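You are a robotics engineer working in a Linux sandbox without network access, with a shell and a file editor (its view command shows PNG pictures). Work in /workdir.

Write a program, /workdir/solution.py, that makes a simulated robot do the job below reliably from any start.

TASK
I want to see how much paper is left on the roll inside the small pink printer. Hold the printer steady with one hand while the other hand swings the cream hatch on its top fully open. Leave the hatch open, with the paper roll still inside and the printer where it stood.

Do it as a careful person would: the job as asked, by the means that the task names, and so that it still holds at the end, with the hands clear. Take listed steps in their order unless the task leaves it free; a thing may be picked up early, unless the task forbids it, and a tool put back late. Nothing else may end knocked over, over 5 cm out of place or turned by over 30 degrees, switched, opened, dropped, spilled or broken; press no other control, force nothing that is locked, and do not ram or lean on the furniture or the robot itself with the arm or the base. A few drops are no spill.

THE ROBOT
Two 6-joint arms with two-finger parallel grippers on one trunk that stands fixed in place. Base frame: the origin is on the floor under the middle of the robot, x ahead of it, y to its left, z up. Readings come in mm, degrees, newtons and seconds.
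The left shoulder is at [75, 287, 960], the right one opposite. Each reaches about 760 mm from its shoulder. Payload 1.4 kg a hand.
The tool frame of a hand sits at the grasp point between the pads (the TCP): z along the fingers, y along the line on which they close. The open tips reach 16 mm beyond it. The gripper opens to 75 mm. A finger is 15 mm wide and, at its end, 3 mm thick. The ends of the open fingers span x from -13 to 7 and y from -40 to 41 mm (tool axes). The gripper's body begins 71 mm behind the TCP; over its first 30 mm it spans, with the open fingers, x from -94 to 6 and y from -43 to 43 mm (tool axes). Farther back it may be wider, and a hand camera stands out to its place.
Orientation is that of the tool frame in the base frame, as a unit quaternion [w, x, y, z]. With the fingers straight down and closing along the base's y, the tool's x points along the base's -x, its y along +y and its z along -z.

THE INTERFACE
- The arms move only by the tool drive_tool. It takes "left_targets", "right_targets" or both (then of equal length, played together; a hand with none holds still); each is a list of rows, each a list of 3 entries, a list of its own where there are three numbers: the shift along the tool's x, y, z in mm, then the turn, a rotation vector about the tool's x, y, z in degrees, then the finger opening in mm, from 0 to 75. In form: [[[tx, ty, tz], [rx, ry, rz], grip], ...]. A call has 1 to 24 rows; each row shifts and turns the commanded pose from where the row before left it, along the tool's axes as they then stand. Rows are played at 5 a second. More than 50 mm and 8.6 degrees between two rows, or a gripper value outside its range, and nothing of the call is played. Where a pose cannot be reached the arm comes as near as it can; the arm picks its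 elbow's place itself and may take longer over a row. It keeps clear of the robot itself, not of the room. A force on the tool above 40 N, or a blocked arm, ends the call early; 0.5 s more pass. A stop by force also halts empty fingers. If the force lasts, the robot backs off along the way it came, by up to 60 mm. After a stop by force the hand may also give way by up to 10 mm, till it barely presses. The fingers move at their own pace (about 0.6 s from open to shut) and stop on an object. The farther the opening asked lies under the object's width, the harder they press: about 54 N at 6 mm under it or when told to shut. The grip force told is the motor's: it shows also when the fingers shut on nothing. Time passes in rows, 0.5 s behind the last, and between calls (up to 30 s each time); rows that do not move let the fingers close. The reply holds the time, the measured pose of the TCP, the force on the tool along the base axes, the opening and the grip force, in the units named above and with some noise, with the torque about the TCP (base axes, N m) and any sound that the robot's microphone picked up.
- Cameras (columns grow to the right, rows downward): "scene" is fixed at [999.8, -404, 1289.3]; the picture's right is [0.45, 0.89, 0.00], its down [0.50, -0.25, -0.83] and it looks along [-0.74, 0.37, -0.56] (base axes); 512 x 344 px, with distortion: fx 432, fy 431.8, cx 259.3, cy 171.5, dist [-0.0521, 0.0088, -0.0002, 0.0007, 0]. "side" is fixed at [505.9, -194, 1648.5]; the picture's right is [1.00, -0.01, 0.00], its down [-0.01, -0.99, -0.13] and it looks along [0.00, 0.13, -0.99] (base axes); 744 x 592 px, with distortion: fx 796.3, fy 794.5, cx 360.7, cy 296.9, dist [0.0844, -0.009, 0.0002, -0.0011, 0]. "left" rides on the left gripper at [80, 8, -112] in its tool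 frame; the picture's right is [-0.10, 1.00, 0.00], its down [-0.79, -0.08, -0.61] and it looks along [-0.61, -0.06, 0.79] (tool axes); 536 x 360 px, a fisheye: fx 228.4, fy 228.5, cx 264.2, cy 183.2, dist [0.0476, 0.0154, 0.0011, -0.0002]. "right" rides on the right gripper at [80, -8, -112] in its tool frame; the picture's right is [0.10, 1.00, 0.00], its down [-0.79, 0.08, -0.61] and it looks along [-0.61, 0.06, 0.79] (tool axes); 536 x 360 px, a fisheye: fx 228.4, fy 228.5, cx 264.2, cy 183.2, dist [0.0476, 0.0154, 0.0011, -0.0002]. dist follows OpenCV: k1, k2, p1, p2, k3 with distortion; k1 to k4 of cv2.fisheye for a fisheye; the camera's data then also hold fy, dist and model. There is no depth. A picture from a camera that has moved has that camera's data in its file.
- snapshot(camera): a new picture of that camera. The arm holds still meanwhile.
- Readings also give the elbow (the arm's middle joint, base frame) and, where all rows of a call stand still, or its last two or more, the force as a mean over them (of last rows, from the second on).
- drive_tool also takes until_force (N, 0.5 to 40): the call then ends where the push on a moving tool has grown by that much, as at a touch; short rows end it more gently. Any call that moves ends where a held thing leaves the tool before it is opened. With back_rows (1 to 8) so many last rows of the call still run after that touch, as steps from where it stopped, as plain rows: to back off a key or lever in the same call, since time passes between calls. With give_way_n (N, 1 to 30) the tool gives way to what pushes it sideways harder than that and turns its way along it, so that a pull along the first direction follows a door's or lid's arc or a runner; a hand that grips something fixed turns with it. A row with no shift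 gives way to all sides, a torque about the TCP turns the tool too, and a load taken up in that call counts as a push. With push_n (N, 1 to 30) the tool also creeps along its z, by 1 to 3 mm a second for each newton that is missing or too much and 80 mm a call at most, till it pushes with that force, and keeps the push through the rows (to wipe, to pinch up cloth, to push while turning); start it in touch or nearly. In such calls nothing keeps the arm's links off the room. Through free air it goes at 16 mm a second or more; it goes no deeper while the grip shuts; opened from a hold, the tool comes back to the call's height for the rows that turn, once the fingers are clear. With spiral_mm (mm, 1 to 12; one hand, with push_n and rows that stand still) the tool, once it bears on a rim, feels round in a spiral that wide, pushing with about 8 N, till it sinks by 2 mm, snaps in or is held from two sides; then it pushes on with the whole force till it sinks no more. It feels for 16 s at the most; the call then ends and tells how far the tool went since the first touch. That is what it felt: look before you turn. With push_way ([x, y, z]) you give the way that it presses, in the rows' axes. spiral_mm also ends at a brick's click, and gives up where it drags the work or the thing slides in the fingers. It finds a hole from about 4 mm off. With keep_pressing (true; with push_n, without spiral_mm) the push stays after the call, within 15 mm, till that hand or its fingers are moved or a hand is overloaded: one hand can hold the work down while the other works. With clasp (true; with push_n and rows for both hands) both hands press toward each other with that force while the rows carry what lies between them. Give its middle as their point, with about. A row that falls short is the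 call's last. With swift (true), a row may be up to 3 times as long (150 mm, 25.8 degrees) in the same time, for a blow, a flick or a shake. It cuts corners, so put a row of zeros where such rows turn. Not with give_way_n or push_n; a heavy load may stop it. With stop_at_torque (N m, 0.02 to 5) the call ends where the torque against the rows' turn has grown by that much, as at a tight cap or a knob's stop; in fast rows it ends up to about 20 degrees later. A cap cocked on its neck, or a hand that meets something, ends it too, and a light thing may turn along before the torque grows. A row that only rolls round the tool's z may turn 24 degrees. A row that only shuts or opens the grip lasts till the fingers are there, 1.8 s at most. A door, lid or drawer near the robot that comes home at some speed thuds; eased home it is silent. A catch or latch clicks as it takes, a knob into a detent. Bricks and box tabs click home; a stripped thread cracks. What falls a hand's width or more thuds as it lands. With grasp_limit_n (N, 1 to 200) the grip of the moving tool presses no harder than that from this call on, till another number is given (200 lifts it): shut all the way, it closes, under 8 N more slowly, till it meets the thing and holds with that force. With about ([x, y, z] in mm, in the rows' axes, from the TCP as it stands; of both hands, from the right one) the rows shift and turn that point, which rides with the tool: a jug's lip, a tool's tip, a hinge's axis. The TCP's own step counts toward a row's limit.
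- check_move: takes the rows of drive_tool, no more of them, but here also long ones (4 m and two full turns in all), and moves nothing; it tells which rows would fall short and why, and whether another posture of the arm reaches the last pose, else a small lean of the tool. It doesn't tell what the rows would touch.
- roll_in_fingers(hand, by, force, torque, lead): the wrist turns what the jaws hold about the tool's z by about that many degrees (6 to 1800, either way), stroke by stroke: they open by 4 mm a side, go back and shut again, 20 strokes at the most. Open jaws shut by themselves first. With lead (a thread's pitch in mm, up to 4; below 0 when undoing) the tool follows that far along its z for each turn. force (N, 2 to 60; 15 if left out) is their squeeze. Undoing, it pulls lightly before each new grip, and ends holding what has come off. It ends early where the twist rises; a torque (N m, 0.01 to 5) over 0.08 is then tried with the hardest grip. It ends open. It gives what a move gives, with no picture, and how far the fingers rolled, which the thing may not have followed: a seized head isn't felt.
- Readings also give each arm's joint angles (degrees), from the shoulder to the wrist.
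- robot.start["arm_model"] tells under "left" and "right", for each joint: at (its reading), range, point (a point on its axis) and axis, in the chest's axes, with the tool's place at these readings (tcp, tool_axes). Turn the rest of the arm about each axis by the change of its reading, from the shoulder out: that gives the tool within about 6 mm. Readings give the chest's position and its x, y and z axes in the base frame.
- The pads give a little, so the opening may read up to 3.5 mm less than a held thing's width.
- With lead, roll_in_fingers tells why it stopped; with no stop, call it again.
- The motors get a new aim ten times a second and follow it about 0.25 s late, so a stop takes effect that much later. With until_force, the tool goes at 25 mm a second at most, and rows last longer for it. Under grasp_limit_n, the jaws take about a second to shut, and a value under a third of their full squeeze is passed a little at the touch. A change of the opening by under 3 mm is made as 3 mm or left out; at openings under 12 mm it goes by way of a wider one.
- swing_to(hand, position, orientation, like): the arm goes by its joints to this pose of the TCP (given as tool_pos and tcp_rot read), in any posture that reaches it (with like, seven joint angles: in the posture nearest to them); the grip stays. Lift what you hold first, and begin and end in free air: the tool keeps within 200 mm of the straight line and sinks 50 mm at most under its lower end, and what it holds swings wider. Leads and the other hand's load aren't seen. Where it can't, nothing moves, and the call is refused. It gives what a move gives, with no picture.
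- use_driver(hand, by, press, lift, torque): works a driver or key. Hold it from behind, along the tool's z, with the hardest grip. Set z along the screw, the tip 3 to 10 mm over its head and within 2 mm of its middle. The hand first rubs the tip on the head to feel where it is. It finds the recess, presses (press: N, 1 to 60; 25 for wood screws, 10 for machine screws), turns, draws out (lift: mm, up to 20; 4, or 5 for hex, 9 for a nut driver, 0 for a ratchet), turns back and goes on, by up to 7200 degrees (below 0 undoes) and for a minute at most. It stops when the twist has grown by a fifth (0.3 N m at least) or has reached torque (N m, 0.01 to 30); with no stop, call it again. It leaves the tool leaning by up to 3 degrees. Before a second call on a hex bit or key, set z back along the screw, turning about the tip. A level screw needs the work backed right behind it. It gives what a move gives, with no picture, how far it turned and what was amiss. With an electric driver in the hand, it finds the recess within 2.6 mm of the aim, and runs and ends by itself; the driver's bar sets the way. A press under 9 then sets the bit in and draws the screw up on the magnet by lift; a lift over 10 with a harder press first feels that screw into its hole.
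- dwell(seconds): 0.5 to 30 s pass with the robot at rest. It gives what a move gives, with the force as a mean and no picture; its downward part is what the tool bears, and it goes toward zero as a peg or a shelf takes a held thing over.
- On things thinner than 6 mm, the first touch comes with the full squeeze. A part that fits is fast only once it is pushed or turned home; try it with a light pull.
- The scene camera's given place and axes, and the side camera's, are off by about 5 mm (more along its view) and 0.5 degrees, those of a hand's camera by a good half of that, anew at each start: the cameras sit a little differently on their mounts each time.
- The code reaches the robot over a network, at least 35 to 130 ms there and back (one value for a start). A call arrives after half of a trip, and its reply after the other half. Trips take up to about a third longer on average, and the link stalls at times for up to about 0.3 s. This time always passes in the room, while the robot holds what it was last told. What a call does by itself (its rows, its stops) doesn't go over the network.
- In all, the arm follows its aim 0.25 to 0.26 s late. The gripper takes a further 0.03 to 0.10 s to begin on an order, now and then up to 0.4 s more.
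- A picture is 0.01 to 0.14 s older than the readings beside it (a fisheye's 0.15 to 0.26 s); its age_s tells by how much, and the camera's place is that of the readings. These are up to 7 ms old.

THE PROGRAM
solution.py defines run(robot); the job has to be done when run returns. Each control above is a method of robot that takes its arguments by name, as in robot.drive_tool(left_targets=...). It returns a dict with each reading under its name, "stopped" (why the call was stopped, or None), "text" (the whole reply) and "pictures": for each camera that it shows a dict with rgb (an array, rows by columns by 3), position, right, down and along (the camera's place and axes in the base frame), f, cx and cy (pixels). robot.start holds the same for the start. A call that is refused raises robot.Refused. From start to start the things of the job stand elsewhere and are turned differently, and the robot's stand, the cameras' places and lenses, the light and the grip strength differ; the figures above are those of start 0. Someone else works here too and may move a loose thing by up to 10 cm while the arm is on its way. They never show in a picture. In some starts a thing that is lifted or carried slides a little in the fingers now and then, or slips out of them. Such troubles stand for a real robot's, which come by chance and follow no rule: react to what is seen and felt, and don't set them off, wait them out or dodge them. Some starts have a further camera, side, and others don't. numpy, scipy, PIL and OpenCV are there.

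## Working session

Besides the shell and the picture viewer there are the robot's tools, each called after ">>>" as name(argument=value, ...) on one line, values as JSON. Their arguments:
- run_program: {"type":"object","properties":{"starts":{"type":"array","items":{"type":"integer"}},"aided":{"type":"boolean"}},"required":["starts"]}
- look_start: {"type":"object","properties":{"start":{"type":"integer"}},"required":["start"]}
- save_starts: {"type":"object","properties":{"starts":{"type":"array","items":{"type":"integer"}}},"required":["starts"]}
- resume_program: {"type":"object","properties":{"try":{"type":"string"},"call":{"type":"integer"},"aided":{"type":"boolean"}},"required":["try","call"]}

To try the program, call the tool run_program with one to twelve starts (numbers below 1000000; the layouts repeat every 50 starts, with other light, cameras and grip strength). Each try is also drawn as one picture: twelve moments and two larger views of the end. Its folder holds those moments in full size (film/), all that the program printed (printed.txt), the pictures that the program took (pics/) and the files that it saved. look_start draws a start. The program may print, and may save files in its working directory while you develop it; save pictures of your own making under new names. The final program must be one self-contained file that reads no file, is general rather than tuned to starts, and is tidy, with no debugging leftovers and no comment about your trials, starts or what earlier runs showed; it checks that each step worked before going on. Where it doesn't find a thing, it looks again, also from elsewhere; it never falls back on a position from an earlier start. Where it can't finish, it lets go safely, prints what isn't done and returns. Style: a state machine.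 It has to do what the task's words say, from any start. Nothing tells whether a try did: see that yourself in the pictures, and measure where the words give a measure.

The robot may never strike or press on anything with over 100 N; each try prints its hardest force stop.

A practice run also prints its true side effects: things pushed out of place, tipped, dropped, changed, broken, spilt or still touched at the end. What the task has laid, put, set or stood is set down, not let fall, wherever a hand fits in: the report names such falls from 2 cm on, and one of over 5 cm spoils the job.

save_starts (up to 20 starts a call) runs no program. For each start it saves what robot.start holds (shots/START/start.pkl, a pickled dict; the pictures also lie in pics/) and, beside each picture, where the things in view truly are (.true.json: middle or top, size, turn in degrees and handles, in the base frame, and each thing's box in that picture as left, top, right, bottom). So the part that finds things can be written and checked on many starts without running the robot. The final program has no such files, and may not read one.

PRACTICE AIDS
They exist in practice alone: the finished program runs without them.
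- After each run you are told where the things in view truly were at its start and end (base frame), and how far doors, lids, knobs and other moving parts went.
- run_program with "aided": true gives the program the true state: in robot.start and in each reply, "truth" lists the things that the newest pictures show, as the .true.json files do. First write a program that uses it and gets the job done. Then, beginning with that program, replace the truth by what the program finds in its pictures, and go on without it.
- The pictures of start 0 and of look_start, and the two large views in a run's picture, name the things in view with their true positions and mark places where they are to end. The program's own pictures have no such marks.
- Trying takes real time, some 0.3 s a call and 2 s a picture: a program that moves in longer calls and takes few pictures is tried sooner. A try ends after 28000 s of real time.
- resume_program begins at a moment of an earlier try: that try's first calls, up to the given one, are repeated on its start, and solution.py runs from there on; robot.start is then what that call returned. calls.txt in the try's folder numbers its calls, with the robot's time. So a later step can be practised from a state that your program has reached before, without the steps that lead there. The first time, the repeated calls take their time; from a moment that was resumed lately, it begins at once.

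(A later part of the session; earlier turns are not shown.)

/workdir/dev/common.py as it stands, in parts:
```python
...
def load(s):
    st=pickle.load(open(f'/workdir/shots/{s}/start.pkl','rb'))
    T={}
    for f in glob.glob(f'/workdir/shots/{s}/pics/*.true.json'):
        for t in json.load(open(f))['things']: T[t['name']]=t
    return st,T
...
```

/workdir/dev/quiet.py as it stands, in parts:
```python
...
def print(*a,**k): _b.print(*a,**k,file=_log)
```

```bash
cd /workdir; cat dev/vis0.py dev/lib2.py dev/lib3.py dev/e5.py dev/quiet.py dev/mk.sh dev/lg.sh dev/tile.py
```

```text
from scipy import ndimage
class View:
    def __init__(s,pic):
        s.rgb=np.asarray(pic['rgb']); s.pos=np.array(pic['position'],float)
        s.R=Rot.from_matrix(np.column_stack([pic['right'],pic['down'],pic['along']])).as_matrix()
        s.f=np.array([pic['f'],pic.get('fy',pic['f'])]); s.c=np.array([pic['cx'],pic['cy']])
        s.fish=pic.get('model')=='fisheye'; d=pic.get('dist'); s.dist=np.zeros(5) if d is None else np.array(d,float)
        im=cv2.GaussianBlur(s.rgb.astype(np.float32),(0,0),0.7); s.im=im
    def pix(s,P):
        x,y,z=P[...,0],P[...,1],P[...,2]; d=s.dist
        if s.fish:
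            r=np.hypot(x,y); th=np.arctan2(r,z); t=th*th
            k=th*(1+t*(d[0]+t*(d[1]+t*(d[2]+t*d[3]))))/np.maximum(r,1e-9); u=x*k; v=y*k
        else:
            z=np.maximum(z,1e-3); a=np.clip(x/z,-2,2);b=np.clip(y/z,-2,2);t=a*a+b*b
            k=1+t*(d[0]+t*(d[1]+t*d[4]))
            u=a*k+2*d[2]*a*b+d[3]*(t+2*a*a); v=b*k+d[2]*(t+2*b*b)+2*d[3]*a*b
        return np.stack([u,v],-1)*s.f+s.c
    def sample(s,uv):
        uv=uv.astype(np.float32)
        return cv2.remap(s.im,uv[...,0],uv[...,1],cv2.INTER_LINEAR,borderMode=cv2.BORDER_REPLICATE)
    def inside(s,uv,m=2):
        h,w=s.rgb.shape[:2]
        ok=(uv[...,0]>m)&(uv[...,0]<w-1-m)&(uv[...,1]>m)&(uv[...,1]<h-1-m)
        if s.fish: ok&=np.linalg.norm(uv-s.c,axis=-1)<0.48*w
        return ok
PINK,CREAM,BLACK,WOOD=range(4)
COL=np.array([[220,175,165],[225,218,210],[15,15,20],[140,108,50]],float)
class Prism:
    def __init__(s,outline,z0,z1,mat,rad=0.,name=''):
        o=np.array(outline,float); n=len(o); s.mat=mat; s.rad=rad; s.name=name
        lo=np.c_[o,np.full(n,z0)]; hi=np.c_[o,np.full(n,z1)]; nx=np.roll(np.arange(n),-1)
        e=o[nx]-o; N=np.c_[e[:,1],-e[:,0],np.zeros(n)]; N/=np.linalg.norm(N,axis=1)[:,None]
        s.N=np.vstack([N,[0,0,1],[0,0,-1]]); s.d=np.r_[(N*lo).sum(1),z1,-z0]
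        s.A=np.vstack([hi,lo,lo[nx]]); s.B=np.vstack([hi[nx],lo[nx],hi[nx]])
        i=np.arange(n); s.F=np.vstack([np.c_[i,0*i+n],np.c_[i,0*i+n+1],np.c_[i,nx]])
        s.mid=np.vstack([lo,hi]).mean(0)
    def hit(s,eye,D,grow=0.):
        den=D@s.N.T; num=s.d+s.rad+grow-s.N@eye
        t=num/np.where(abs(den)<1e-9,1e-9,den)
        tin=np.where(den<0,t,-np.inf).max(1); tout=np.where(den>=0,t,np.inf).min(1)
        return np.where((tin<tout)&(tin>0),tin,np.inf)
    def rim_ids(s,eye,step):
        front=s.N@eye>s.d+s.rad; E=[];U=[]
        for k in np.flatnonzero(front[s.F[:,0]]!=front[s.F[:,1]]):
            L=np.linalg.norm(s.B[k]-s.A[k]); n=int(round(L/step))
            if L>1.5: n=max(n,1)
            E+=[k]*n; U+=list((np.arange(n)+.5)/max(n,1))
        return np.array(E,int),np.array(U)
    def rim(s,eye,E,U):
        T=s.B[E]-s.A[E]; P=s.A[E]+U[:,None]*T
        O=np.cross(T,P-eye); O/=np.linalg.norm(O,axis=1)[:,None]; O*=np.sign(((P-s.mid)*O).sum(1))[:,None]
        return P+s.rad*O,O
def box(x0,x1,y0,y1,z0,z1,mat,r=0.,name=''):
    return Prism([[x0+r,y0+r],[x1-r,y0+r],[x1-r,y1-r],[x0+r,y1-r]],z0+r,z1-r,mat,r,name)
def cyl(x,y,r,z0,z1,mat,name=''):
    a=np.arange(16)*np.pi/8; r=r/np.cos(np.pi/16)
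    return Prism(np.c_[x+r*np.cos(a),y+r*np.sin(a)],z0,z1,mat,0.,name)
G0=dict(bw=52,by0=-32,by1=86,bz0=1,hd=50,br=3,lw=46,ly0=30,ly1=85,lz0=53,lz1=57,tw=14,ty=24,tz=55,dx0=-30.5,dx1=15,dy0=7.5,dy1=20,dz=50.3,
        kx=0,ky=-15,kr=7,kz=54,ax=-28,ay=-13,ar=10,az=63,rw=47.5,ry0=29,rz=56,yw=36,yy=-86,yz=12,yz0=1)
def model(g):
    g=type('G',(),g)
    return [box(-g.bw,g.bw,g.by0,g.by1,g.bz0,g.hd,PINK,g.br,'body'),box(-g.lw,g.lw,g.ly0,g.ly1,g.lz0,g.lz1,CREAM,0.8,'lid'),
      box(-g.tw,g.tw,g.ty,g.ly0+2,g.tz,g.lz1,CREAM,0.4,'tab'),box(g.dx0,g.dx1,g.dy0,g.dy1,g.dz-0.1,g.dz,BLACK,0,'disp'),
      cyl(g.kx,g.ky,g.kr,g.hd,g.kz,BLACK,'key'),cyl(g.ax,g.ay,g.ar,g.hd+1,g.az,CREAM,'dial'),
      box(g.rw,g.bw,g.ry0,g.by1,40,g.rz,PINK,1,'rail'),box(-g.bw,-g.rw,g.ry0,g.by1,40,g.rz,PINK,1,'rail'),
      box(-g.yw,g.yw,g.yy,g.by0+3,g.yz0,g.yz,CREAM,0.5,'tray'),box(15,23,-20.5,-13.5,g.hd,58,CREAM,0.5,'switch')]
def cast(parts,eye,D,skip=None):
    t=np.array([p.hit(eye,D) if i!=skip else np.full(len(D),np.inf) for i,p in enumerate(parts)])
    return np.where(np.isfinite(t.min(0)),t.argmin(0),-1),t.min(0)
def outline(parts,eye,step=3):
    out=[]; mats=np.array([p.mat for p in parts]+[WOOD])
    for i,p in enumerate(parts):
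        if p.name=='switch': continue
        E,U=p.rim_ids(eye,step)
        if not len(E): continue
        P,O=p.rim(eye,E,U); ok=np.ones(len(P),bool); L=np.linalg.norm(P-eye,axis=1)
        j,t=cast(parts,eye,P-0.8*O-eye,i); ok&=(t>1-3/L)&((t>p.hit(eye,P-0.8*O-eye)-0.3/L)|(mats[j]==p.mat))
        j,t=cast(parts,eye,P+0.6*O-eye,i); ok&=(t>1-3/L)
        j2,_=cast(parts,eye,P+2.5*O-eye,i)
        ok&=(mats[j]!=p.mat)&(mats[j]==mats[j2])
        out.append((P[ok],O[ok],np.full(ok.sum(),p.mat),mats[j][ok],np.full(ok.sum(),i),E[ok],U[ok]))
    return [np.concatenate(x) for x in zip(*out)]
def find_edges(v,R,t,P,O,mi,mo,reach):
    uv=v.pix(P@R.T+t); Tn=np.cross(O,P+R.T@t); Tn/=np.linalg.norm(Tn,axis=1)[:,None]
    tg=v.pix((P+0.1*Tn)@R.T+t)-uv; tg/=np.linalg.norm(tg,axis=1)[:,None]
    n=np.c_[tg[:,1],-tg[:,0]]; n*=np.sign(((v.pix((P+0.1*O)@R.T+t)-uv)*n).sum(1))[:,None]
    k=np.arange(-reach-2,reach+2.01,0.5)
    g=uv[:,None]+k[None,:,None]*n[:,None]
    c=(v.sample(g)+v.sample(g+tg[:,None])+v.sample(g-tg[:,None]))/3
    lum=c.mean(2); ref=np.percentile(lum,80,axis=1)[:,None]+10
    dark=(mi==BLACK)|(mo==BLACK); wood=mo==WOOD
    f=np.where(dark[:,None],lum/ref*np.where(mi==BLACK,1,-1)[:,None]*0.5,
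       np.where(wood[:,None],(0.55*c[...,1]-c[...,2])/ref,
          (c[...,0]-1.3*c[...,1])/ref*np.where(mi==CREAM,1,-1)[:,None]))
    d=f[:,4:]-f[:,:-4]; kk=k[2:-2]
    j=(d*(1-0.3*(kk/(reach+1))**2))[:,1:-1].argmax(1)+1; i=np.arange(len(j))
    a,b,cc=d[i,j-1],d[i,j],d[i,j+1]
    off=kk[j]+0.5*np.clip(0.5*(a-cc)/np.minimum(a-2*b+cc,-1e-6),-1,1)
    vis=v.inside(uv,3)&(dark|(np.minimum(lum[i,j],lum[i,j+4])>0.3*ref[:,0]))
    return uv+off[:,None]*n,n,vis&(b>0.05)&(abs(off)<reach+0.4),vis
def refine(v,parts,R,t,reaches=(10,6,4,2,2),prior=(6.,30.)):
    R0,t0=R,t; c=np.array([0,25,53.])
    for reach in reaches:
        P,O,mi,mo,pi,E,U=outline(parts,-R.T@t)
        q,n,ok,vis=find_edges(v,R,t,P,O,mi,mo,reach)
        w0=ok*np.where(mi==BLACK,1.,0.5)
        for it in range(6):
            X=P@R.T+t; uv=v.pix(X); r=((q-uv)*n).sum(1)
            g=np.stack([((v.pix(X+e*0.05)-uv)*n).sum(1)/0.05 for e in np.eye(3)],1)
            piv=R@c+t; J=np.c_[np.cross(X-piv,g)*np.pi/180,g]
            sg=max(0.5,reach*0.4*0.75**it); w=w0/(1+(r/sg)**2)**2/sg**2
            Wp=np.diag([prior[0]**-2]*3+[prior[1]**-2]*3); e=np.r_[rv(R0@R.T),R0@c+t0-piv]
            x=np.linalg.solve(J.T@(J*w[:,None])+Wp*10,J.T@(w*r)+10*Wp@e)
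            R=Rot.from_rotvec(np.radians(x[:3])).as_matrix()@R; t=piv+x[3:]-R@c
    r=((q-v.pix(P@R.T+t))*n).sum(1)
    return R,t,dict(P=P,q=q,n=n,ok=ok,vis=vis,r=r,pi=pi,E=E,U=U,mi=mi,mo=mo)
def feats(c):
    l=np.log(c+12.); return np.stack([l.mean(-1)*0.35,l[...,2]-l[...,1],1.5*(l[...,0]-l[...,1])],-1).astype(np.float32)
def coarse(v,parts,centre,span,yaws,res=2.5):
    g=np.arange(-span-75,span+75+.1,res); X,Y=np.meshgrid(centre[0]+g,centre[1]+g)
    uv=v.pix((np.stack([X,Y,0*X+centre[2]],-1)-v.pos)@v.R); c=v.sample(uv); c[~v.inside(uv)]=COL[WOOD]
    F=feats(c); tg=np.arange(-75,75.1,res); TX,TY=np.meshgrid(tg,tg); best=(-1,)
    mats=np.array([p.mat for p in parts]+[WOOD]); eye=np.array([0,27,1e5])
    for yaw in yaws:
        Q=np.stack([TX,TY,0*TX],-1).reshape(-1,3)@rot([0,0,1],yaw)+[0,27,52]
        j,_=cast(parts,eye,Q-eye); M=((abs(Q[:,0])<51)&(abs(Q[:,1]-27)<58)).reshape(TX.shape).astype(np.float32)
        T=feats(cv2.GaussianBlur(COL[mats[j]].reshape(TX.shape+(3,)),(0,0),0.6))
        T=(T-(T*M[...,None]).sum((0,1))/M.sum())*M[...,None]; T/=np.linalg.norm(T)
        num=cv2.matchTemplate(F,T,cv2.TM_CCORR)
        var=cv2.matchTemplate((F*F).sum(2),M,cv2.TM_CCORR)-sum(cv2.matchTemplate(F[...,k].copy(),M,cv2.TM_CCORR)**2 for k in range(3))/M.sum()
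        sc=num/np.sqrt(np.maximum(var,0)+0.003*M.sum()); _,m,_,l=cv2.minMaxLoc(sc)
        if m>best[0]: best=(m,np.array([centre[0]-span+l[0]*res,centre[1]-span+l[1]*res,centre[2]])-rot([0,0,1],yaw)@[0,27,52],yaw)
    return best
def draw(v,R,t,info,half=None,size=600):
    uv=v.pix(info['P']@R.T+t); k=v.inside(uv); c=(uv[k].max(0)+uv[k].min(0))/2; h=half or (uv[k].max(0)-uv[k].min(0)).max()/2+8; s=size/2/h
    im=cv2.warpAffine(v.rgb,np.array([[s,0,size/2-c[0]*s],[0,s,size/2-c[1]*s]]),(size,size),flags=cv2.INTER_CUBIC)[...,::-1].copy()
    for p,ok,r in zip(uv,info['ok'],info['r']):
        cv2.circle(im,tuple(np.round(((p-c)*s+size/2)*4).astype(int).tolist()),5,(0,200,0) if ok and abs(r)<0.7 else (0,0,255) if ok else (255,0,0),-1,cv2.LINE_AA,2)
    return im
G1={'bw': 52.0, 'by0': -32.0, 'by1': 86.2, 'bz0': 1.6, 'hd': 52.2, 'br': 3.1, 'lw': 45.5, 'ly0': 30.4, 'ly1': 85.1, 'lz0': 53.7, 'lz1': 57.0, 'tw': 14.1, 'ty': 24.2, 'tz': 55.6, 'dx0': -30.8, 'dx1': 14.8, 'dy0': 7.9, 'dy1': 20.4, 'dz': 52.7, 'kx': 0.0, 'ky': -15.0, 'kr': 6.7, 'kz': 54.1, 'ax': -28.0, 'ay': -13.0, 'ar': 9.3, 'az': 62.9, 'rw': 47, 'ry0': 29.5, 'rz': 57.2, 'yw': 36.4, 'yy': -85.8, 'yz': 11.7, 'yz0': 2.0}
OZ=np.array([14.5,10,0,-10,-16,-30,-44.]); OW=np.array([2.6,3.8,6,8,10.5,16.5,22.5])
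IX=np.array([4,0,-5,-10,-20,-35,-50.]); IZ=np.array([16,16,15.7,12,2,-13,-28.]); IW=np.array([0.5,0.5,0.5,0.5,1,2,3.])
def finger_pts(gap,W=None):
    ow,iw,tipy=(OW,IW,1.4) if W is None else (W[:7],W[7:14],1.4)
    P=[];T=[];O=[]
    for sg in (-1,1):
        for line,out in ((np.c_[0*OZ+6,sg*(gap/2+ow),OZ],sg),(np.c_[IX,sg*(gap/2+iw),IZ],-sg)):
            for a,b in zip(line,line[1:]):
                for u in (1/6,.5,5/6): P.append(a+u*(b-a)); T.append(unit(b-a)); O.append([0,out,0])
        for k in range(2): P.append([6,sg*(gap/2+tipy),15.3 if W is None else W[14]]); T.append([0,1,0]); O.append([0,0,1])
    return np.array(P),np.array(T),np.array(O,float)
def finger_fit(v,R,t,gap,W=None,reaches=(10,7,4,3,2,2)):
    P,T,O=finger_pts(gap,W); R0,c0=R,-R.T@t; bias=0
    for reach in reaches:
        uv=v.pix(P@R.T+t); tg=v.pix((P+.1*T)@R.T+t)-uv; tg/=np.linalg.norm(tg,axis=1)[:,None]
        n=np.c_[tg[:,1],-tg[:,0]]; n*=np.sign(((v.pix((P+.1*O)@R.T+t)-uv)*n).sum(1))[:,None]
        k=np.arange(-reach-2,reach+2.01,.5); f=np.sqrt(v.sample(uv[:,None]+k[None,:,None]*n[:,None])[...,:2].mean(2))
        d=f[:,4:]-f[:,:-4]; kk=k[2:-2]; j=(d/(f[:,:-4]+1))[:,1:-1].argmax(1)+1; i=np.arange(len(j))
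        j=np.clip(j+(d[i,j+1]>d[i,j]),1,len(kk)-2)
        a,b,cc=d[i,j-1],d[i,j],d[i,j+1]; q=uv+n*(kk[j]+0.5*np.clip(0.5*(a-cc)/np.minimum(a-2*b+cc,-1e-6),-1,1))[:,None]; ok=b>0.5
        for it in range(5):
            X=P@R.T+t; uv=v.pix(X); r=((q-uv)*n).sum(1)-bias
            g=np.stack([((v.pix(X+e*0.05)-uv)*n).sum(1)/0.05 for e in np.eye(3)],1)
            J=np.c_[np.cross(X,g)*np.pi/180,-g@R,np.ones(len(X))]; sg=max(0.4,reach*0.5*0.7**it); w=ok/(1+(r/sg)**2)**2/0.4**2
            Wp=np.diag([0.25**-2]*3+[2.**-2]*3+[0.3**-2]); c=-R.T@t; e=np.r_[rv(R0@R.T),c0-c,-bias]
            x=np.linalg.solve(J.T@(J*w[:,None])+Wp,J.T@(w*r)+Wp@e)
            R=Rot.from_rotvec(np.radians(x[:3])).as_matrix()@R; t=-R@(c+x[3:6]); bias+=x[6]
    return R,t,dict(P=P,ok=ok,r=r,n=n,bias=bias,J=J,Wp=Wp,e=e)
WF=np.array([3.37, 4.18, 5.93, 7.7, 10.11, 15.96, 21.77, 0.16, 0.06, 0.17, 0.52, 0.79, 2.11, 3.35, 16.67])
PARTS=model(G1)
class Bot2(Bot):
    def __init__(s,robot):
        Bot.__init__(s,robot); s.mount={}; s.fr={}; s.K={h:Kin(robot.start,h) for h in s.cmd}
        s.o,s.P=pframe(truth(robot.start))
        for h in s.cmd:
            v=View(robot.start['pictures'][h]); p,R=pose(s.r,h)
            s.mount[h]=finger_fit(v,v.R.T@R,v.R.T@(p-v.pos),75.,WF)[:2]; s.fr[h]=(s.o,s.P)
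    def locate(s,h,first=False,update=True):
        r=s.snap(h); v=View(r['pictures'][h]); p,R=pose(s.r,h); Rm,tm=s.mount[h]
        v.R=R@Rm.T; v.pos=p-v.R@tm; o,P=s.fr[h]
        if first:
            m,o,yaw=coarse(v,PARTS,o+P@[0,27,52],40,np.degrees(np.arctan2(P[1,0],P[0,0]))+np.arange(-6,7,3)); P=rot([0,0,1],yaw)
        Rc,tc,I=refine(v,PARTS,v.R.T@P,v.R.T@(o-v.pos),(14,10,8,6,4,3,2) if first else (8,6,4,3,2))
        new=(v.pos+v.R@tc,v.R@Rc); T=truth(r)
        print(f"   locate {h} good={(I['ok']&(abs(I['r'])<1)).sum()/I['vis'].sum():.2f} shift={P.T@(new[0]+new[1]@[0,25,53]-o-P@[0,25,53])} rot={rv(P.T@new[1])} tip={new[1].T@(p+R@[0,0,16.5]-new[0])} y={new[1].T@R[:,1]}",
          T.get('thermal printer lid',{}).get('now'),[T.get('thermal printer',{}).get(k) for k in ('centre','yaw','tilt')])
        if update: s.fr[h]=new
    def rel(s,h,tip):
        o,P=s.fr[h]; p,R=pose(s.r,h); return P.T@(p+R@tip-o),P.T@R
    def world(s,h,x,Q,tip):
        o,P=s.fr[h]; return o+P@(np.array(x,float)-Q@tip),P@Q
    def servo(s,h,x,Q,tip,n=3,**kw):
        p,R=s.world(h,x,Q,tip)
        for i in range(n):
            pm,Rm=pose(s.r,h); c,C=s.cmd[h]
            if np.linalg.norm(p-pm)<0.8 and np.linalg.norm(rv(R@Rm.T))<0.7: break
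            s.go(h,c+p-pm,R@Rm.T@C,tag='servo',**kw)
        print('   rel',s.rel(h,tip)[0])
    def nudge(s,h,d,tip,**kw):
        s.go(h,s.cmd[h][0]+s.fr[h][1]@d,**kw); print('   rel',s.rel(h,tip)[0])
KJ=np.array([80,80,80,10,10,10.]); TIP=np.array([0,0,17.5]); DEAD=np.array([.12,.6,.5,.35,.3,.3])
class Bot3(Bot2):
    def __init__(s,robot):
        Bot2.__init__(s,robot); s.C={h:Chain(robot.start,h) for h in s.cmd}
    def rec(s,r,tag):
        Bot2.rec(s,r,tag)
        for k in r:
            if 'reach' in k or 'sound' in k or 'heard' in k: print('   !!',k,r[k])
        if r['stopped']:
            for h in s.cmd:
                if h in r['stopped']: s.cmd[h]=pose(r,h)
    def q(s,h): return s.C[h].solve(*pose(s.r,h))[0]
    def jac(s,h,q):
        p,R,P,A=s.K[h].fk(q); return np.cross(A,p+R@TIP-P).T/1000,A.T
    def loaded(s,h,q,F,M=(0,0,0)):
        Jv,Jw=s.jac(h,q); P=s.fr[h][1]
        return s.K[h].fk(q+np.degrees((Jv.T@(P@F)+Jw.T@(P@M))/KJ))[:2]
    def force(s,h):
        q=s.q(h); t=KJ*np.radians(s.C[h].solve(*s.cmd[h])[0]-q); w=1/np.array([.5,.7,.7,.15,.1,.1])
        return s.fr[h][1].T@np.linalg.lstsq(s.jac(h,q)[0].T*w[:,None],t*w,rcond=None)[0]
    def jservo(s,h,x,Q,n=5):
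        qd=s.C[h].solve(*s.world(h,x,Q,TIP))[0]
        for i in range(n):
            e=qd-s.q(h); d=s.rel(h,TIP)[0]-x; print('   js',d,e,s.C[h].solve(*s.cmd[h])[0]-s.q(h))
            if np.linalg.norm(d*[1,1,.5])<0.8: break
            s.go(h,*s.K[h].fk(s.C[h].solve(*s.cmd[h])[0]+e)[:2],tag='servo')
def run(robot):
    b=Bot3(robot); tip=TIP; h='right'
    b.go('left',[300,330,1000])
    Q=aim(150,50,90)
    b.go(h,*b.world(h,[55,5,110],Q,tip),grip=0,hold=2); b.locate(h,True)
    b.go(h,*b.world(h,[40,10,70],Q,tip),hold=2); b.locate(h)
    b.jservo(h,[39,10,60],Q); b.nudge(h,[0,0,-10],tip); q0=b.q(h)
    for F in (5,10,15,20):
        b.go(h,*b.loaded(h,q0,[0,0,-F]),hold=2,step=8); b.locate(h); print('   F',b.force(h))
    h='left'; Q=aim(90,30,0)
    b.go(h,*b.world(h,[-30,15,130],Q,tip),grip=40,hold=2)
    b.go(h,*b.world(h,[0,20,90],Q,tip),grip=40,hold=2); b.locate(h,True)
    b.go(h,*b.world(h,[0,27,70],Q,tip),hold=2); b.locate(h)
    b.jservo(h,[0,28,64],Q); b.locate(h)
    b.nudge(h,[0,0,-15],tip,hold=2); b.locate(h)
    b.nudge(h,[0,0,0],tip,grip=0,hold=3); b.locate(h); b.snap('scene')
    F=0; last=0
    for i in range(24):
        x=b.rel(h,TIP)[0]; a=np.arctan2(x[2]-53,86-x[1]); 
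        if a<last+0.1: F+=2
        last=a; qd=b.C[h].solve(*b.world(h,x,Q,TIP))[0]
        b.go(h,*b.loaded(h,qd,[0,F*np.sin(a),F*np.cos(a)]),hold=2,step=8); T=truth(b.snap('scene'))
        print('   T',F,b.force(h),b.rel(h,TIP)[0],T['thermal printer lid']['now'],[T['thermal printer'][k] for k in ('centre','yaw','tilt')])
        if i%2==0: b.snap(h)
        if T['thermal printer lid']['now']>103 or b.r[h+'_opening']<15 or F>22: break
    b.go(h,*pose(b.r,h))
    b.nudge(h,[0,0,0],tip,grip=45,hold=3); b.snap('scene')
    b.nudge(h,[0,0,40],tip,hold=3); b.snap('scene')
    b.go('right',*pose(b.r,'right'))
    b.nudge('right',[0,0,60],tip,hold=3)
    b.save()
import builtins as _b
_log=open('log.txt','w',buffering=1)
def print(*a,**k): _b.print(*a,**k,file=_log)
#!/bin/bash
cd /workdir/dev; cat "$@" > ../solution.py
#!/bin/bash
sed -e 's/rerr=\[[^]]*\]//' -e 's/ p=\[[^]]*\]//' -e 's/ y=\[[^]]*\]//' -e 's/  */ /g' -e 's/stop=None//' -e 's/\.0,/,/g' /workdir/runs/$1/log.txt
import cv2, numpy as np, sys
# tile.py out cols size file[:cx,cy,half] ...
out=sys.argv[1]; cols=int(sys.argv[2]); W,H=map(int,sys.argv[3].split('x')); ims=[]
for a in sys.argv[4:]:
    f,_,c=a.partition(':'); im=cv2.imread(f)
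    if c:
        cx,cy,h=map(float,c.split(','))
    else: cx,cy,h=im.shape[1]/2,im.shape[0]/2,im.shape[1]/2
    s=W/2/h
    im=cv2.warpAffine(im,np.array([[s,0,W/2-cx*s],[0,s,H/2-cy*s]]),(W,H),flags=cv2.INTER_CUBIC)
    cv2.putText(im,f.split('/')[-1],(3,14),0,0.5,(0,255,255),1); ims.append(im)
while len(ims)%cols: ims.append(np.zeros_like(ims[0]))
cv2.imwrite(out,np.vstack([np.hstack(ims[i:i+cols]) for i in range(0,len(ims),cols)]))
```

```bash
cd /workdir/dev; nproc; free -g; python3 -c "
from common import *
for s in range(35):
    st,T=load(s); p=T['thermal printer']
    print(s,p['centre'],p['yaw'],'|',[(k[:7],[round(x) for x in v.get('centre',v.get('top',[0,0]))[:2]]) for k,v in T.items() if 'printer' not in k and 'roll' not in k], st['left_tool_pos'],st['right_tool_pos'],st['chest position'])
st,T=load(0); print(st['arm_model']); print(T.keys())
"
```

```text
2
               total        used        free      shared  buff/cache   available
Mem:               3           0           3           0           0           3
Swap:              0           0           0
0 [576.0, -91.0, 778.0] -111.0 | [('print k', [562, -86])] [262.9, 76.6, 1015.4] [323.0, -225.9, 1001.7] [0.1, -0.0, 959.9]
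1 [568.0, -89.0, 778.0] -169.0 | [('print k', [565, -74])] [263.0, 69.0, 1017.0] [321.2, -228.2, 1005.8] [0.1, -0.1, 960.1]
2 [517.0, -67.0, 778.0] -135.0 | [('print k', [507, -57])] [260.1, 85.8, 1012.6] [271.1, -192.6, 1034.2] [0.0, 0.1, 960.0]
3 [609.0, 58.0, 778.0] 105.0 | [('print k', [624, 62])] [304.7, 133.1, 1007.8] [264.8, -79.5, 1026.7] [-0.0, 0.0, 960.1]
4 [586.0, -92.0, 778.0] 9.0 | [('print k', [588, -107])] [265.5, 60.9, 975.5] [344.0, -196.2, 974.6] [0.0, -0.0, 960.0]
5 [599.0, 35.0, 778.0] 125.0 | [('print k', [611, 44])] [306.9, 129.0, 975.3] [303.2, -137.4, 974.2] [0.1, 0.1, 959.9]
6 [506.0, -47.0, 778.0] 166.0 | [('print k', [510, -32])] [270.1, 45.1, 975.4] [330.8, -214.6, 974.7] [-0.3, 0.1, 960.0]
7 [492.0, -3.0, 778.0] 143.0 | [('print k', [501, 9])] [312.3, 119.1, 975.3] [291.4, -161.0, 1016.2] [-0.1, -0.1, 960.1]
8 [461.0, 0.0, 778.0] 157.0 | [('print k', [467, 13])] [304.6, 133.2, 974.9] [293.0, -157.5, 974.4] [0.0, 0.1, 960.1]
9 [550.0, 109.0, 778.0] -21.0 | [('print k', [544, 95])] [317.4, 271.9, 974.6] [270.6, -40.6, 974.4] [-0.0, -0.0, 959.9]
10 [460.0, 44.0, 778.0] -138.0 | [('print k', [450, 55])] [255.9, 466.5, 1015.1] [315.3, -105.6, 974.6] [-0.1, -0.1, 960.0]
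11 [500.0, -41.0, 778.0] -32.0 | [('print k', [492, -54])] [299.3, 145.9, 1019.2] [306.8, -123.3, 974.3] [-0.1, 0.2, 959.9]
12 [531.0, 58.0, 778.0] 118.0 | [('print k', [544, 65])] [301.8, 140.2, 974.9] [305.4, -132.0, 974.6] [0.0, -0.0, 960.0]
13 [593.0, -103.0, 778.0] 140.0 | [('print k', [603, -91])] [269.2, 53.0, 975.1] [311.0, -241.9, 974.6] [-0.1, -0.1, 959.9]
14 [482.0, 20.0, 778.0] -18.0 | [('print k', [478, 6])] [329.7, 218.1, 999.7] [313.4, -112.0, 975.0] [-0.0, 0.1, 959.9]
15 [591.0, 69.0, 778.0] -53.0 | [('print k', [579, 60])] [300.0, 147.2, 974.5] [258.9, -88.7, 1004.8] [0.1, 0.1, 960.1]
16 [590.0, 126.0, 778.0] 99.0 | [('print k', [605, 129])] [287.5, 169.8, 998.1] [272.5, -27.2, 974.7] [-0.1, -0.2, 960.0]
17 [552.0, 94.0, 778.0] -154.0 | [('print k', [545, 108])] [280.1, 182.6, 1026.7] [316.5, -104.2, 974.7] [0.0, 0.1, 960.0]
18 [612.0, 81.0, 778.0] -112.0 | [('print k', [598, 87])] [333.7, 209.3, 973.9] [267.9, -55.6, 997.8] [0.1, -0.0, 960.1]
19 [461.0, -117.0, 778.0] -69.0 | [('print k', [447, -122]), ('pencil', [710, -100])] [265.3, 71.6, 975.0] [332.1, -212.3, 974.9] [0.1, -0.1, 959.9]
20 [546.0, 36.0, 778.0] 70.0 | [('print k', [560, 31])] [336.5, 204.2, 974.9] [257.0, -86.9, 1012.6] [-0.0, -0.1, 959.9]
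21 [536.0, -39.0, 778.0] -124.0 | [('print k', [523, -31])] [264.2, 56.9, 974.7] [342.8, -196.8, 974.7] [-0.2, 0.1, 960.0]
22 [490.0, 9.0, 778.0] 29.0 | [('print k', [497, -4])] [298.2, 151.1, 974.9] [312.3, -117.5, 995.5] [0.1, -0.1, 959.9]
23 [472.0, 60.0, 778.0] 164.0 | [('print k', [476, 74])] [306.7, 128.0, 974.9] [310.8, -119.5, 974.5] [0.2, 0.0, 960.0]
24 [484.0, 30.0, 778.0] -81.0 | [('print k', [470, 28])] [285.7, 173.1, 1014.7] [255.1, -99.1, 1003.6] [-0.0, 0.1, 959.9]
25 [513.0, 4.0, 778.0] -151.0 | [('print k', [505, 18])] [258.8, 83.9, 1026.0] [299.9, -146.9, 974.5] [-0.0, 0.1, 960.1]
26 [541.0, -76.0, 778.0] -101.0 | [('print k', [526, -73])] [264.3, 71.9, 974.7] [340.5, -247.1, 1013.3] [-0.1, 0.3, 959.9]
27 [462.0, -181.0, 778.0] -17.0 | [('print k', [457, -195])] [269.5, 38.4, 975.2] [303.7, -252.7, 975.0] [-0.1, -0.2, 960.0]
28 [500.0, 14.0, 778.0] 63.0 | [('print k', [513, 8])] [292.0, 159.1, 974.6] [260.1, -75.0, 974.3] [0.0, -0.0, 960.1]
29 [471.0, -26.0, 778.0] 77.0 | [('print k', [486, -29])] [257.3, 89.6, 1005.9] [252.9, -104.9, 1016.3] [0.0, 0.1, 960.0]
30 [619.0, -140.0, 778.0] 158.0 | [('print k', [624, -126])] [270.7, 39.8, 974.7] [304.2, -251.7, 974.6] [0.1, -0.1, 960.0]
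31 [465.0, 5.0, 778.0] -167.0 | [('print k', [461, 20])] [317.7, 103.7, 974.7] [293.3, -159.8, 1018.5] [0.1, -0.1, 960.0]
32 [434.0, 1.0, 778.0] -148.0 | [('print k', [426, 13])] [263.8, 73.2, 1003.6] [298.1, -145.4, 1011.9] [-0.0, -0.0, 959.9]
33 [592.0, -92.0, 778.0] 39.0 | [('print k', [601, -104])] [265.9, 62.7, 1006.6] [292.9, -154.8, 1006.3] [0.1, -0.2, 960.0]
34 [504.0, 20.0, 778.0] 28.0 | [('print k', [511, 7]), ('striped', [721, 329]), ('coral s', [719, 355]), ('slim te', [740, 342])] [360.3, 245.8, 974.8] [258.9, -94.1, 1026.8] [-0.1, -0.1, 960.3]
{'left': {'at': [42.29, 13.75, 0.0, 81.02, 84.98, 90.25, 42.09], 'range': [[-148.0, 173.0], [-88.0, 118.0], [0.0, 0.0], [2.0, 175.0], [-88.0, 88.0], [2.0, 178.0], [-118.0, 118.0]], 'point': [[60.0, 300.0, -40.9], [74.8, 286.5, 0.0], [74.8, 286.5, 0.0], [121.2, 244.3, 256.4], [305.5, 76.7, 295.9], [335.0, 49.9, 222.1], [306.0, 76.5, 186.6]], 'axis': [[0.0, 0.0, -1.0], [0.6729, 0.7397, 0.0], [0.0, 0.0, 0.0], [0.6729, 0.7397, 0.0], [0.6729, 0.7397, 0.0], [0.7397, -0.6729, 0.0045], [-0.0063, -0.0002, 1.0]], 'slides': [False, False, False, False, False, False, False], 'tcp': [262.8, 76.7, 55.3], 'tool_axes': [[-1.0, 0.0035, -0.0063], [0.0035, 1.0, 0.0003], [0.0063, 0.0002, -1.0]]}, 'right': {'at': [13.32, 9.47, 0.0, 89.37, 80.87, 89.51, 13.29], 'range': [[-148.0, 173.0], [-88.0, 118.0], [0.0, 0.0], [2.0, 175.0], [-88.0, 88.0], [2.0, 178.0], [-118.0, 118.0]], 'point': [[60.0, -300.0, -40.9], [79.5, -295.4, 0.0], [79.5, -295.4, 0.0], [121.7, -285.4, 260.4], [366.3, -227.5, 282.1], [405.1, -218.3, 208.3], [366.7, -227.1, 172.8]], 'axis': [[0.0, 0.0, 1.0], [-0.2304, 0.9731, 0.0], [0.0, 0.0, 0.0], [-0.2304, 0.9731, 0.0], [-0.2304, 0.9731, 0.0], [-0.9731, -0.2304, -0.0051], [0.003, 0.0096, -1.0]], 'slides': [False, False, False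, False, False, False, False], 'tcp': [323.1, -225.8, 41.6], 'tool_axes': [[-1.0, -0.0006, -0.003], [-0.0006, 1.0, 0.0096], [0.003, 0.0096, -1.0]]}}
dict_keys(['thermal printer', 'thermal printer lid', 'thermal printer power switch', 'print key', 'thermal printer design dial'])
```

```bash
cd /workdir; dev/lg.sh 007_start24 | cut -c1-220; ls runs/007_start24 runs/007_start24/pics | head -80
```

```text
#1 t=1.4 left err=[-0.2 0.7 0.1] F=[-4, -1.8, -2.5] open=74.9 g=0.0  lid=-0.0
#2 t=3.8 right err=[-2.94 -2.74 1.85] F=[-4.5, 0.5, 1.0] open=0.0 g=41.6  lid=-0.0
 locate right good=0.87 shift=[-0.4 2.19 -3.26] rot=[-3.17 0.86 1.71] tip=[ 57.97 -3.13 115.09] -0.0 [[484, 30, 778.0], -81, 0]
#4 t=5.3 right err=[-1.25 -2.75 3.38] F=[-4.3, -1.9, 1.2] open=0.0 g=42.4  lid=-0.0
 locate right good=0.83 shift=[-1.49 0.93 0.48] rot=[-0.07 -0.12 0.33] tip=[44.58 6.56 73.36] -0.0 [[484, 30, 778.0], -81, 0]
 js [ 4.91 -3.06 12.72] [ 0.58 2.25 -0.81 -1.69 0.31 0.26] [ 0.3 0.67 -0.26 -0.81 0.27 0.38]
#6 servo t=6.2 right err=[-2.15 -1.98 3.56] F=[-3.7, -2.2, 2.2] open=0.0 g=42.2  lid=-0.0
 js [-0.9 -0.91 0.07] [-0.07 0.12 -0.44 0.52 0.1 -0.51] [ 0.22 0.8 -0.69 -0.3 0.37 -0.13]
#7 servo t=7.0 right err=[ 0.11 -0.31 5.81] F=[-3.5, -2.1, 1.1] open=0.0 g=42.8  lid=-0.0
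 js [-1.34 2.48 2.4 ] [-0.1 0.05 0.2 0.48 -0.11 -0.4 ] [ 0.12 0.85 -0.48 0.16 0.27 -0.53]
#8 servo t=7.7 right err=[ 1.3 -0.33 5.43] F=[-5.5, -0.9, 0.9] open=0.0 g=42.4  lid=-0.0
 js [ 0.26 1.19 -0.35] [ 0.02 -0.18 0.31 -0.09 -0.09 0.26] [ 0.13 0.67 -0.16 0.06 0.18 -0.28]
#9 servo t=8.5 right err=[ 2.35 -0.16 5.35] F=[1, -0.2, 0.9] open=0.0 g=42.8  lid=-0.0
 js [ 0.04 1.1 -0.06] [-0. -0.16 0.37 -0.18 -0.06 0.35] [ 0.13 0.51 0.21 -0.14 0.12 0.07]
#10 servo t=9.3 right err=[1.71 0.2 4.08] F=[2.1, 0.3, 0.8] open=0.0 g=42.0  lid=-0.0
#11 t=10.1 right err=[3.19 0.34 8.76] F=[2.3, -0.2, 1.3] open=0.0 g=42.3  lid=-0.0
 rel [38.6 10.73 53.43]
#12 t=11.8 right err=[15.46 9.92 29.23] F=[1.5, 0.6, 4.8] open=0.0 g=42.2  lid=-0.0
 locate right good=0.79 shift=[ 1.75 0.83 -1.42] rot=[-0.04 -0.37 -0.04] tip=[39. 10.06 53.81] -0.0 [[484, 30, 778.0], -81, 0]
 F [-0.28 -0.03 -4.82]
#14 t=13.9 right err=[31.96 22.58 56.71] F=[1, 1, 8.0] open=0.0 g=42.6  lid=-0.0
 locate right good=0.80 shift=[ 0. -0.6 -1.54] rot=[-0.06 -0.21 -0.06] tip=[39.06 9.87 53.79] -0.0 [[484, 30, 778.0], -81, 0]
 F [-0.06 -0.23 -9.46]
#16 t=16.0 right err=[50. 36.25 81.52] F=[0.6, -0.2, 14.2] open=0.0 g=41.6  lid=-0.0
 locate right good=0.81 shift=[ 0.21 -1.77 -2.17] rot=[-0.55 -0.24 -0.04] tip=[39.06 9.84 53.74] -0.0 [[484, 30, 778.0], -81, 0]
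 F [ -0.04 -0.07 -14.14]
#18 t=18.1 right err=[ 71.42 50.63 102.84] F=[-0.4, 0, 19.1] open=0.0 g=41.9  lid=-0.0
 locate right good=0.81 shift=[ 0.7 -1.61 -3.24] rot=[-0.44 -0.32 -0.07] tip=[39.09 9.81 53.75] -0.0 [[484, 30, 778.0], -81, 0]
 F [ 0.01 -0.19 -18.81]
#20 t=20.9 left err=[-0.28 1.99 0.44] F=[-3.8, 3.4, 0.0] open=40.1 g=0.0  lid=-0.0
#21 t=22.3 left err=[0.39 0.34 2.64] F=[-4.7, 3.9, -0.5] open=40.1 g=0.0  lid=-0.0
 locate left good=0.90 shift=[-0.74 -0.55 -0.68] rot=[0.25 0.88 0.1 ] tip=[-2.47 18.46 94.2 ] -0.0 [[484, 30, 778.0], -81, 0]
#23 t=23.6 left err=[-1.86 0.53 2.46] F=[-3.7, 2.7, 0.2] open=40.1 g=0.1  lid=-0.0
 locate left good=0.83 shift=[-1.85 1.26 0.13] rot=[0.06 0.19 0.46] tip=[ 0.95 23.47 73.19] -0.0 [[484, 30, 778.0], -81, 0]
 js [ 0.95 -4.03 8.33] [-0.33 1.22 -0.21 -1.08 0.06 -0.49] [-0.09 0.52 -0.32 -0.39 -0.2 -0.63]
#25 servo t=24.5 left err=[-3.73 -0.82 2.09] F=[-2.1, -0.6, 0.6] open=40.1 g=0.1  lid=-0.0
 js [ 1.09 -2.09 -0.39] [-0.25 -0.02 -0.01 -0.18 0.01 0.28] [-0.34 0.5 -0.33 -0.56 -0.19 -0.34]
#26 servo t=25.3 left err=[-1.54 -1.44 2.39] F=[-6.5, 4.3, 0.7] open=40.1 g=0.2  lid=-0.0
 js [0.96 2.18 0.35] [ 0.12 -0.07 0.09 0.49 0.18 0.27] [-0.22 0.43 -0.25 -0.07 -0.01 -0.07]
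#27 servo t=26.0 left err=[-0.84 -1.43 2.88] F=[-0.6, -1.1, -0.3] open=40.1 g=0.0  lid=-0.0
 js [0.13 0.7 0.5 ] [0.07 0.01 0.07 0.08 0.13 0.29] [-0.16 0.44 -0.18 0.01 0.13 0.22]
 locate left good=0.81 shift=[-0.35 0.19 0.36] rot=[ 0.07 -0.07 -0.05] tip=[ 0.48 28.03 65. ] -0.0 [[484, 30, 778.0], -81, 0]
#29 t=27.3 left err=[ 0.69 -3.3 10.68] F=[-0.9, 0.4, 4.2] open=40.1 g=0.4  lid=-0.0
 rel [ 2.45 30.01 57.03]
 locate left good=0.77 shift=[ 0.33 -0.26 -0.62] rot=[0.07 0.1 0.04] tip=[ 2.11 29.76 58.51] -0.0 [[484, 30, 778.0], -81, 0]
#31 t=29.0 left err=[ 0.39 -1.2 10.68] F=[-1.3, 0.1, 3.7] open=27.1 g=55.0  lid=-0.0
 rel [-0.15 30.22 57.61]
 locate left good=0.80 shift=[-0.26 0.06 0.09] rot=[ 0.02 -0.11 0.1 ] tip=[ 0.13 29.65 58.38] -0.0 [[484, 30, 778.0], -81, 0]
#34 t=30.7 left err=[-7.43 3.05 -9.47] F=[-4.9, 4.4, -2.5] open=27.1 g=55.1  lid=0.0
 T 2 [0.05 0.08 1.67] [ 0.37 30.34 58.52] 0.0 [[484, 30, 779.0], -81, 0]
#37 t=32.2 left err=[-14.67 6.26 -20.76] F=[1.8, 0, -4.2] open=27.1 g=54.8  lid=0.1
 T 4 [0.14 0.33 3.76] [ 0.5 31. 59.2] 0.1 [[484, 30, 779.0], -81, 0]
#39 t=33.6 left err=[-22.58 9.26 -32.6 ] F=[-2.5, 1.7, -5.5] open=27.1 g=55.0  lid=0.1
 T 6 [0.12 0.55 5.83] [ 0.44 31.51 59.6 ] 0.1 [[484, 30, 779.0], -81, 0]
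#42 t=35.0 left err=[-29.92 12.19 -44.57] F=[-5.3, 1.8, -8.8] open=27.1 g=55.0  lid=0.1
 T 8 [0.13 0.8 7.84] [ 0.12 32.25 59.98] 0.1 [[484, 30, 779.0], -81, 0]
#44 t=36.5 left err=[-37.7 14.15 -56.97] F=[-0.4, -0.6, -8.9] open=27.1 g=55.3  lid=0.1
 T 10 [0.1 1.05 9.74] [ 0.16 32.69 60.5 ] 0.1 [[484, 30, 779.0], -81, 0]
#47 t=37.9 left err=[-45.09 16.32 -69.88] F=[-4.1, 0.8, -10.7] open=27.1 g=55.2  lid=0.2
 T 12 [ 0.1 1.34 11.67] [ 0.1 33.23 61.22] 0.2 [[484, 30, 779.0], -81, 0]
#49 t=39.6 left err=[-52.62 18.2 -83.75] F=[-0.3, -2.3, -12.9] open=27.1 g=55.1  lid=0.3
 T 14 [-0.02 1.64 13.73] [-0.1 33.9 61.92] 0.3 [[484, 30, 779.0], -81, 0]
#52 t=41.2 left err=[-24.89 22.82 -45.58] F=[-2.1, 4.1, -6.4] open=26.9 g=54.9  lid=69.5
 T 16 [1.7 0.51 5.7 ] [ -0.23 72.7 116.64] 69.5 [[484, 31, 779.0], -81, 0]
#54 t=43.4 left err=[0. 0. 0.] F=[-0.8, 0.2, 0.3] open=0.0 g=42.2 stop=stopped in row 6 (left hand): the held thing left the tool; the commanded pose is now the measured one lid=104.1
 T 16 [0. 0. 0.] [ 9.22 126.25 168.86] 104.1 [[484, 31, 778.0], -81, 0]
#57 t=44.3 left err=[0.1 0. 0.1] F=[-0.3, -0.6, -0.5] open=0.0 g=41.7  lid=104.1
#58 t=46.0 left err=[ 0.4 -0.1 0.5] F=[-0.9, 0.9, -0.1] open=45.1 g=0.0  lid=104.1
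 rel [ 9.38 126.64 169.36]
#60 t=47.5 left err=[ 2.05 -0.77 4.41] F=[-2.9, 2.1, -0.7] open=45.1 g=0.1  lid=104.1
 rel [ 10.27 128.38 213.45]
#62 t=48.9 right err=[ 32.6 11.9 118. ] F=[1.6, 1, -2.8] open=0.0 g=42.2  lid=104.1
#63 t=50.4 right err=[ 18.59 -6.97 119.57] F=[0.1, 1.2, -1.6] open=0.0 g=42.0  lid=104.1
 rel [ 43.76 23.73 247.28]
runs/007_start24:
calls.txt
film
film.png
log.pkl
log.txt
pics
printed.txt
solution.py

runs/007_start24/pics:
000_left.json
000_left.png
000_right.json
000_right.png
000_scene.json
000_scene.png
000_side.json
000_side.png
003_right.json
003_right.png
006_right.json
006_right.png
015_right.json
015_right.png
017_right.json
017_right.png
019_right.json
019_right.png
022_right.json
022_right.png
025_left.json
025_left.png
028_left.json
028_left.png
032_left.json
032_left.png
034_left.json
034_left.png
037_left.json
037_left.png
038_scene.json
038_scene.png
040_scene.json
040_scene.png
041_left.json
041_left.png
043_scene.json
043_scene.png
045_scene.json
045_scene.png
046_left.json
046_left.png
048_scene.json
048_scene.png
050_scene.json
050_scene.png
051_left.json
051_left.png
053_scene.json
053_scene.png
055_scene.json
055_scene.png
056_left.json
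056_left.png
058_scene.json
058_scene.png
060_scene.json
060_scene.png
061_left.json
061_left.png
064_scene.json
064_scene.png
066_scene.json
066_scene.png
```

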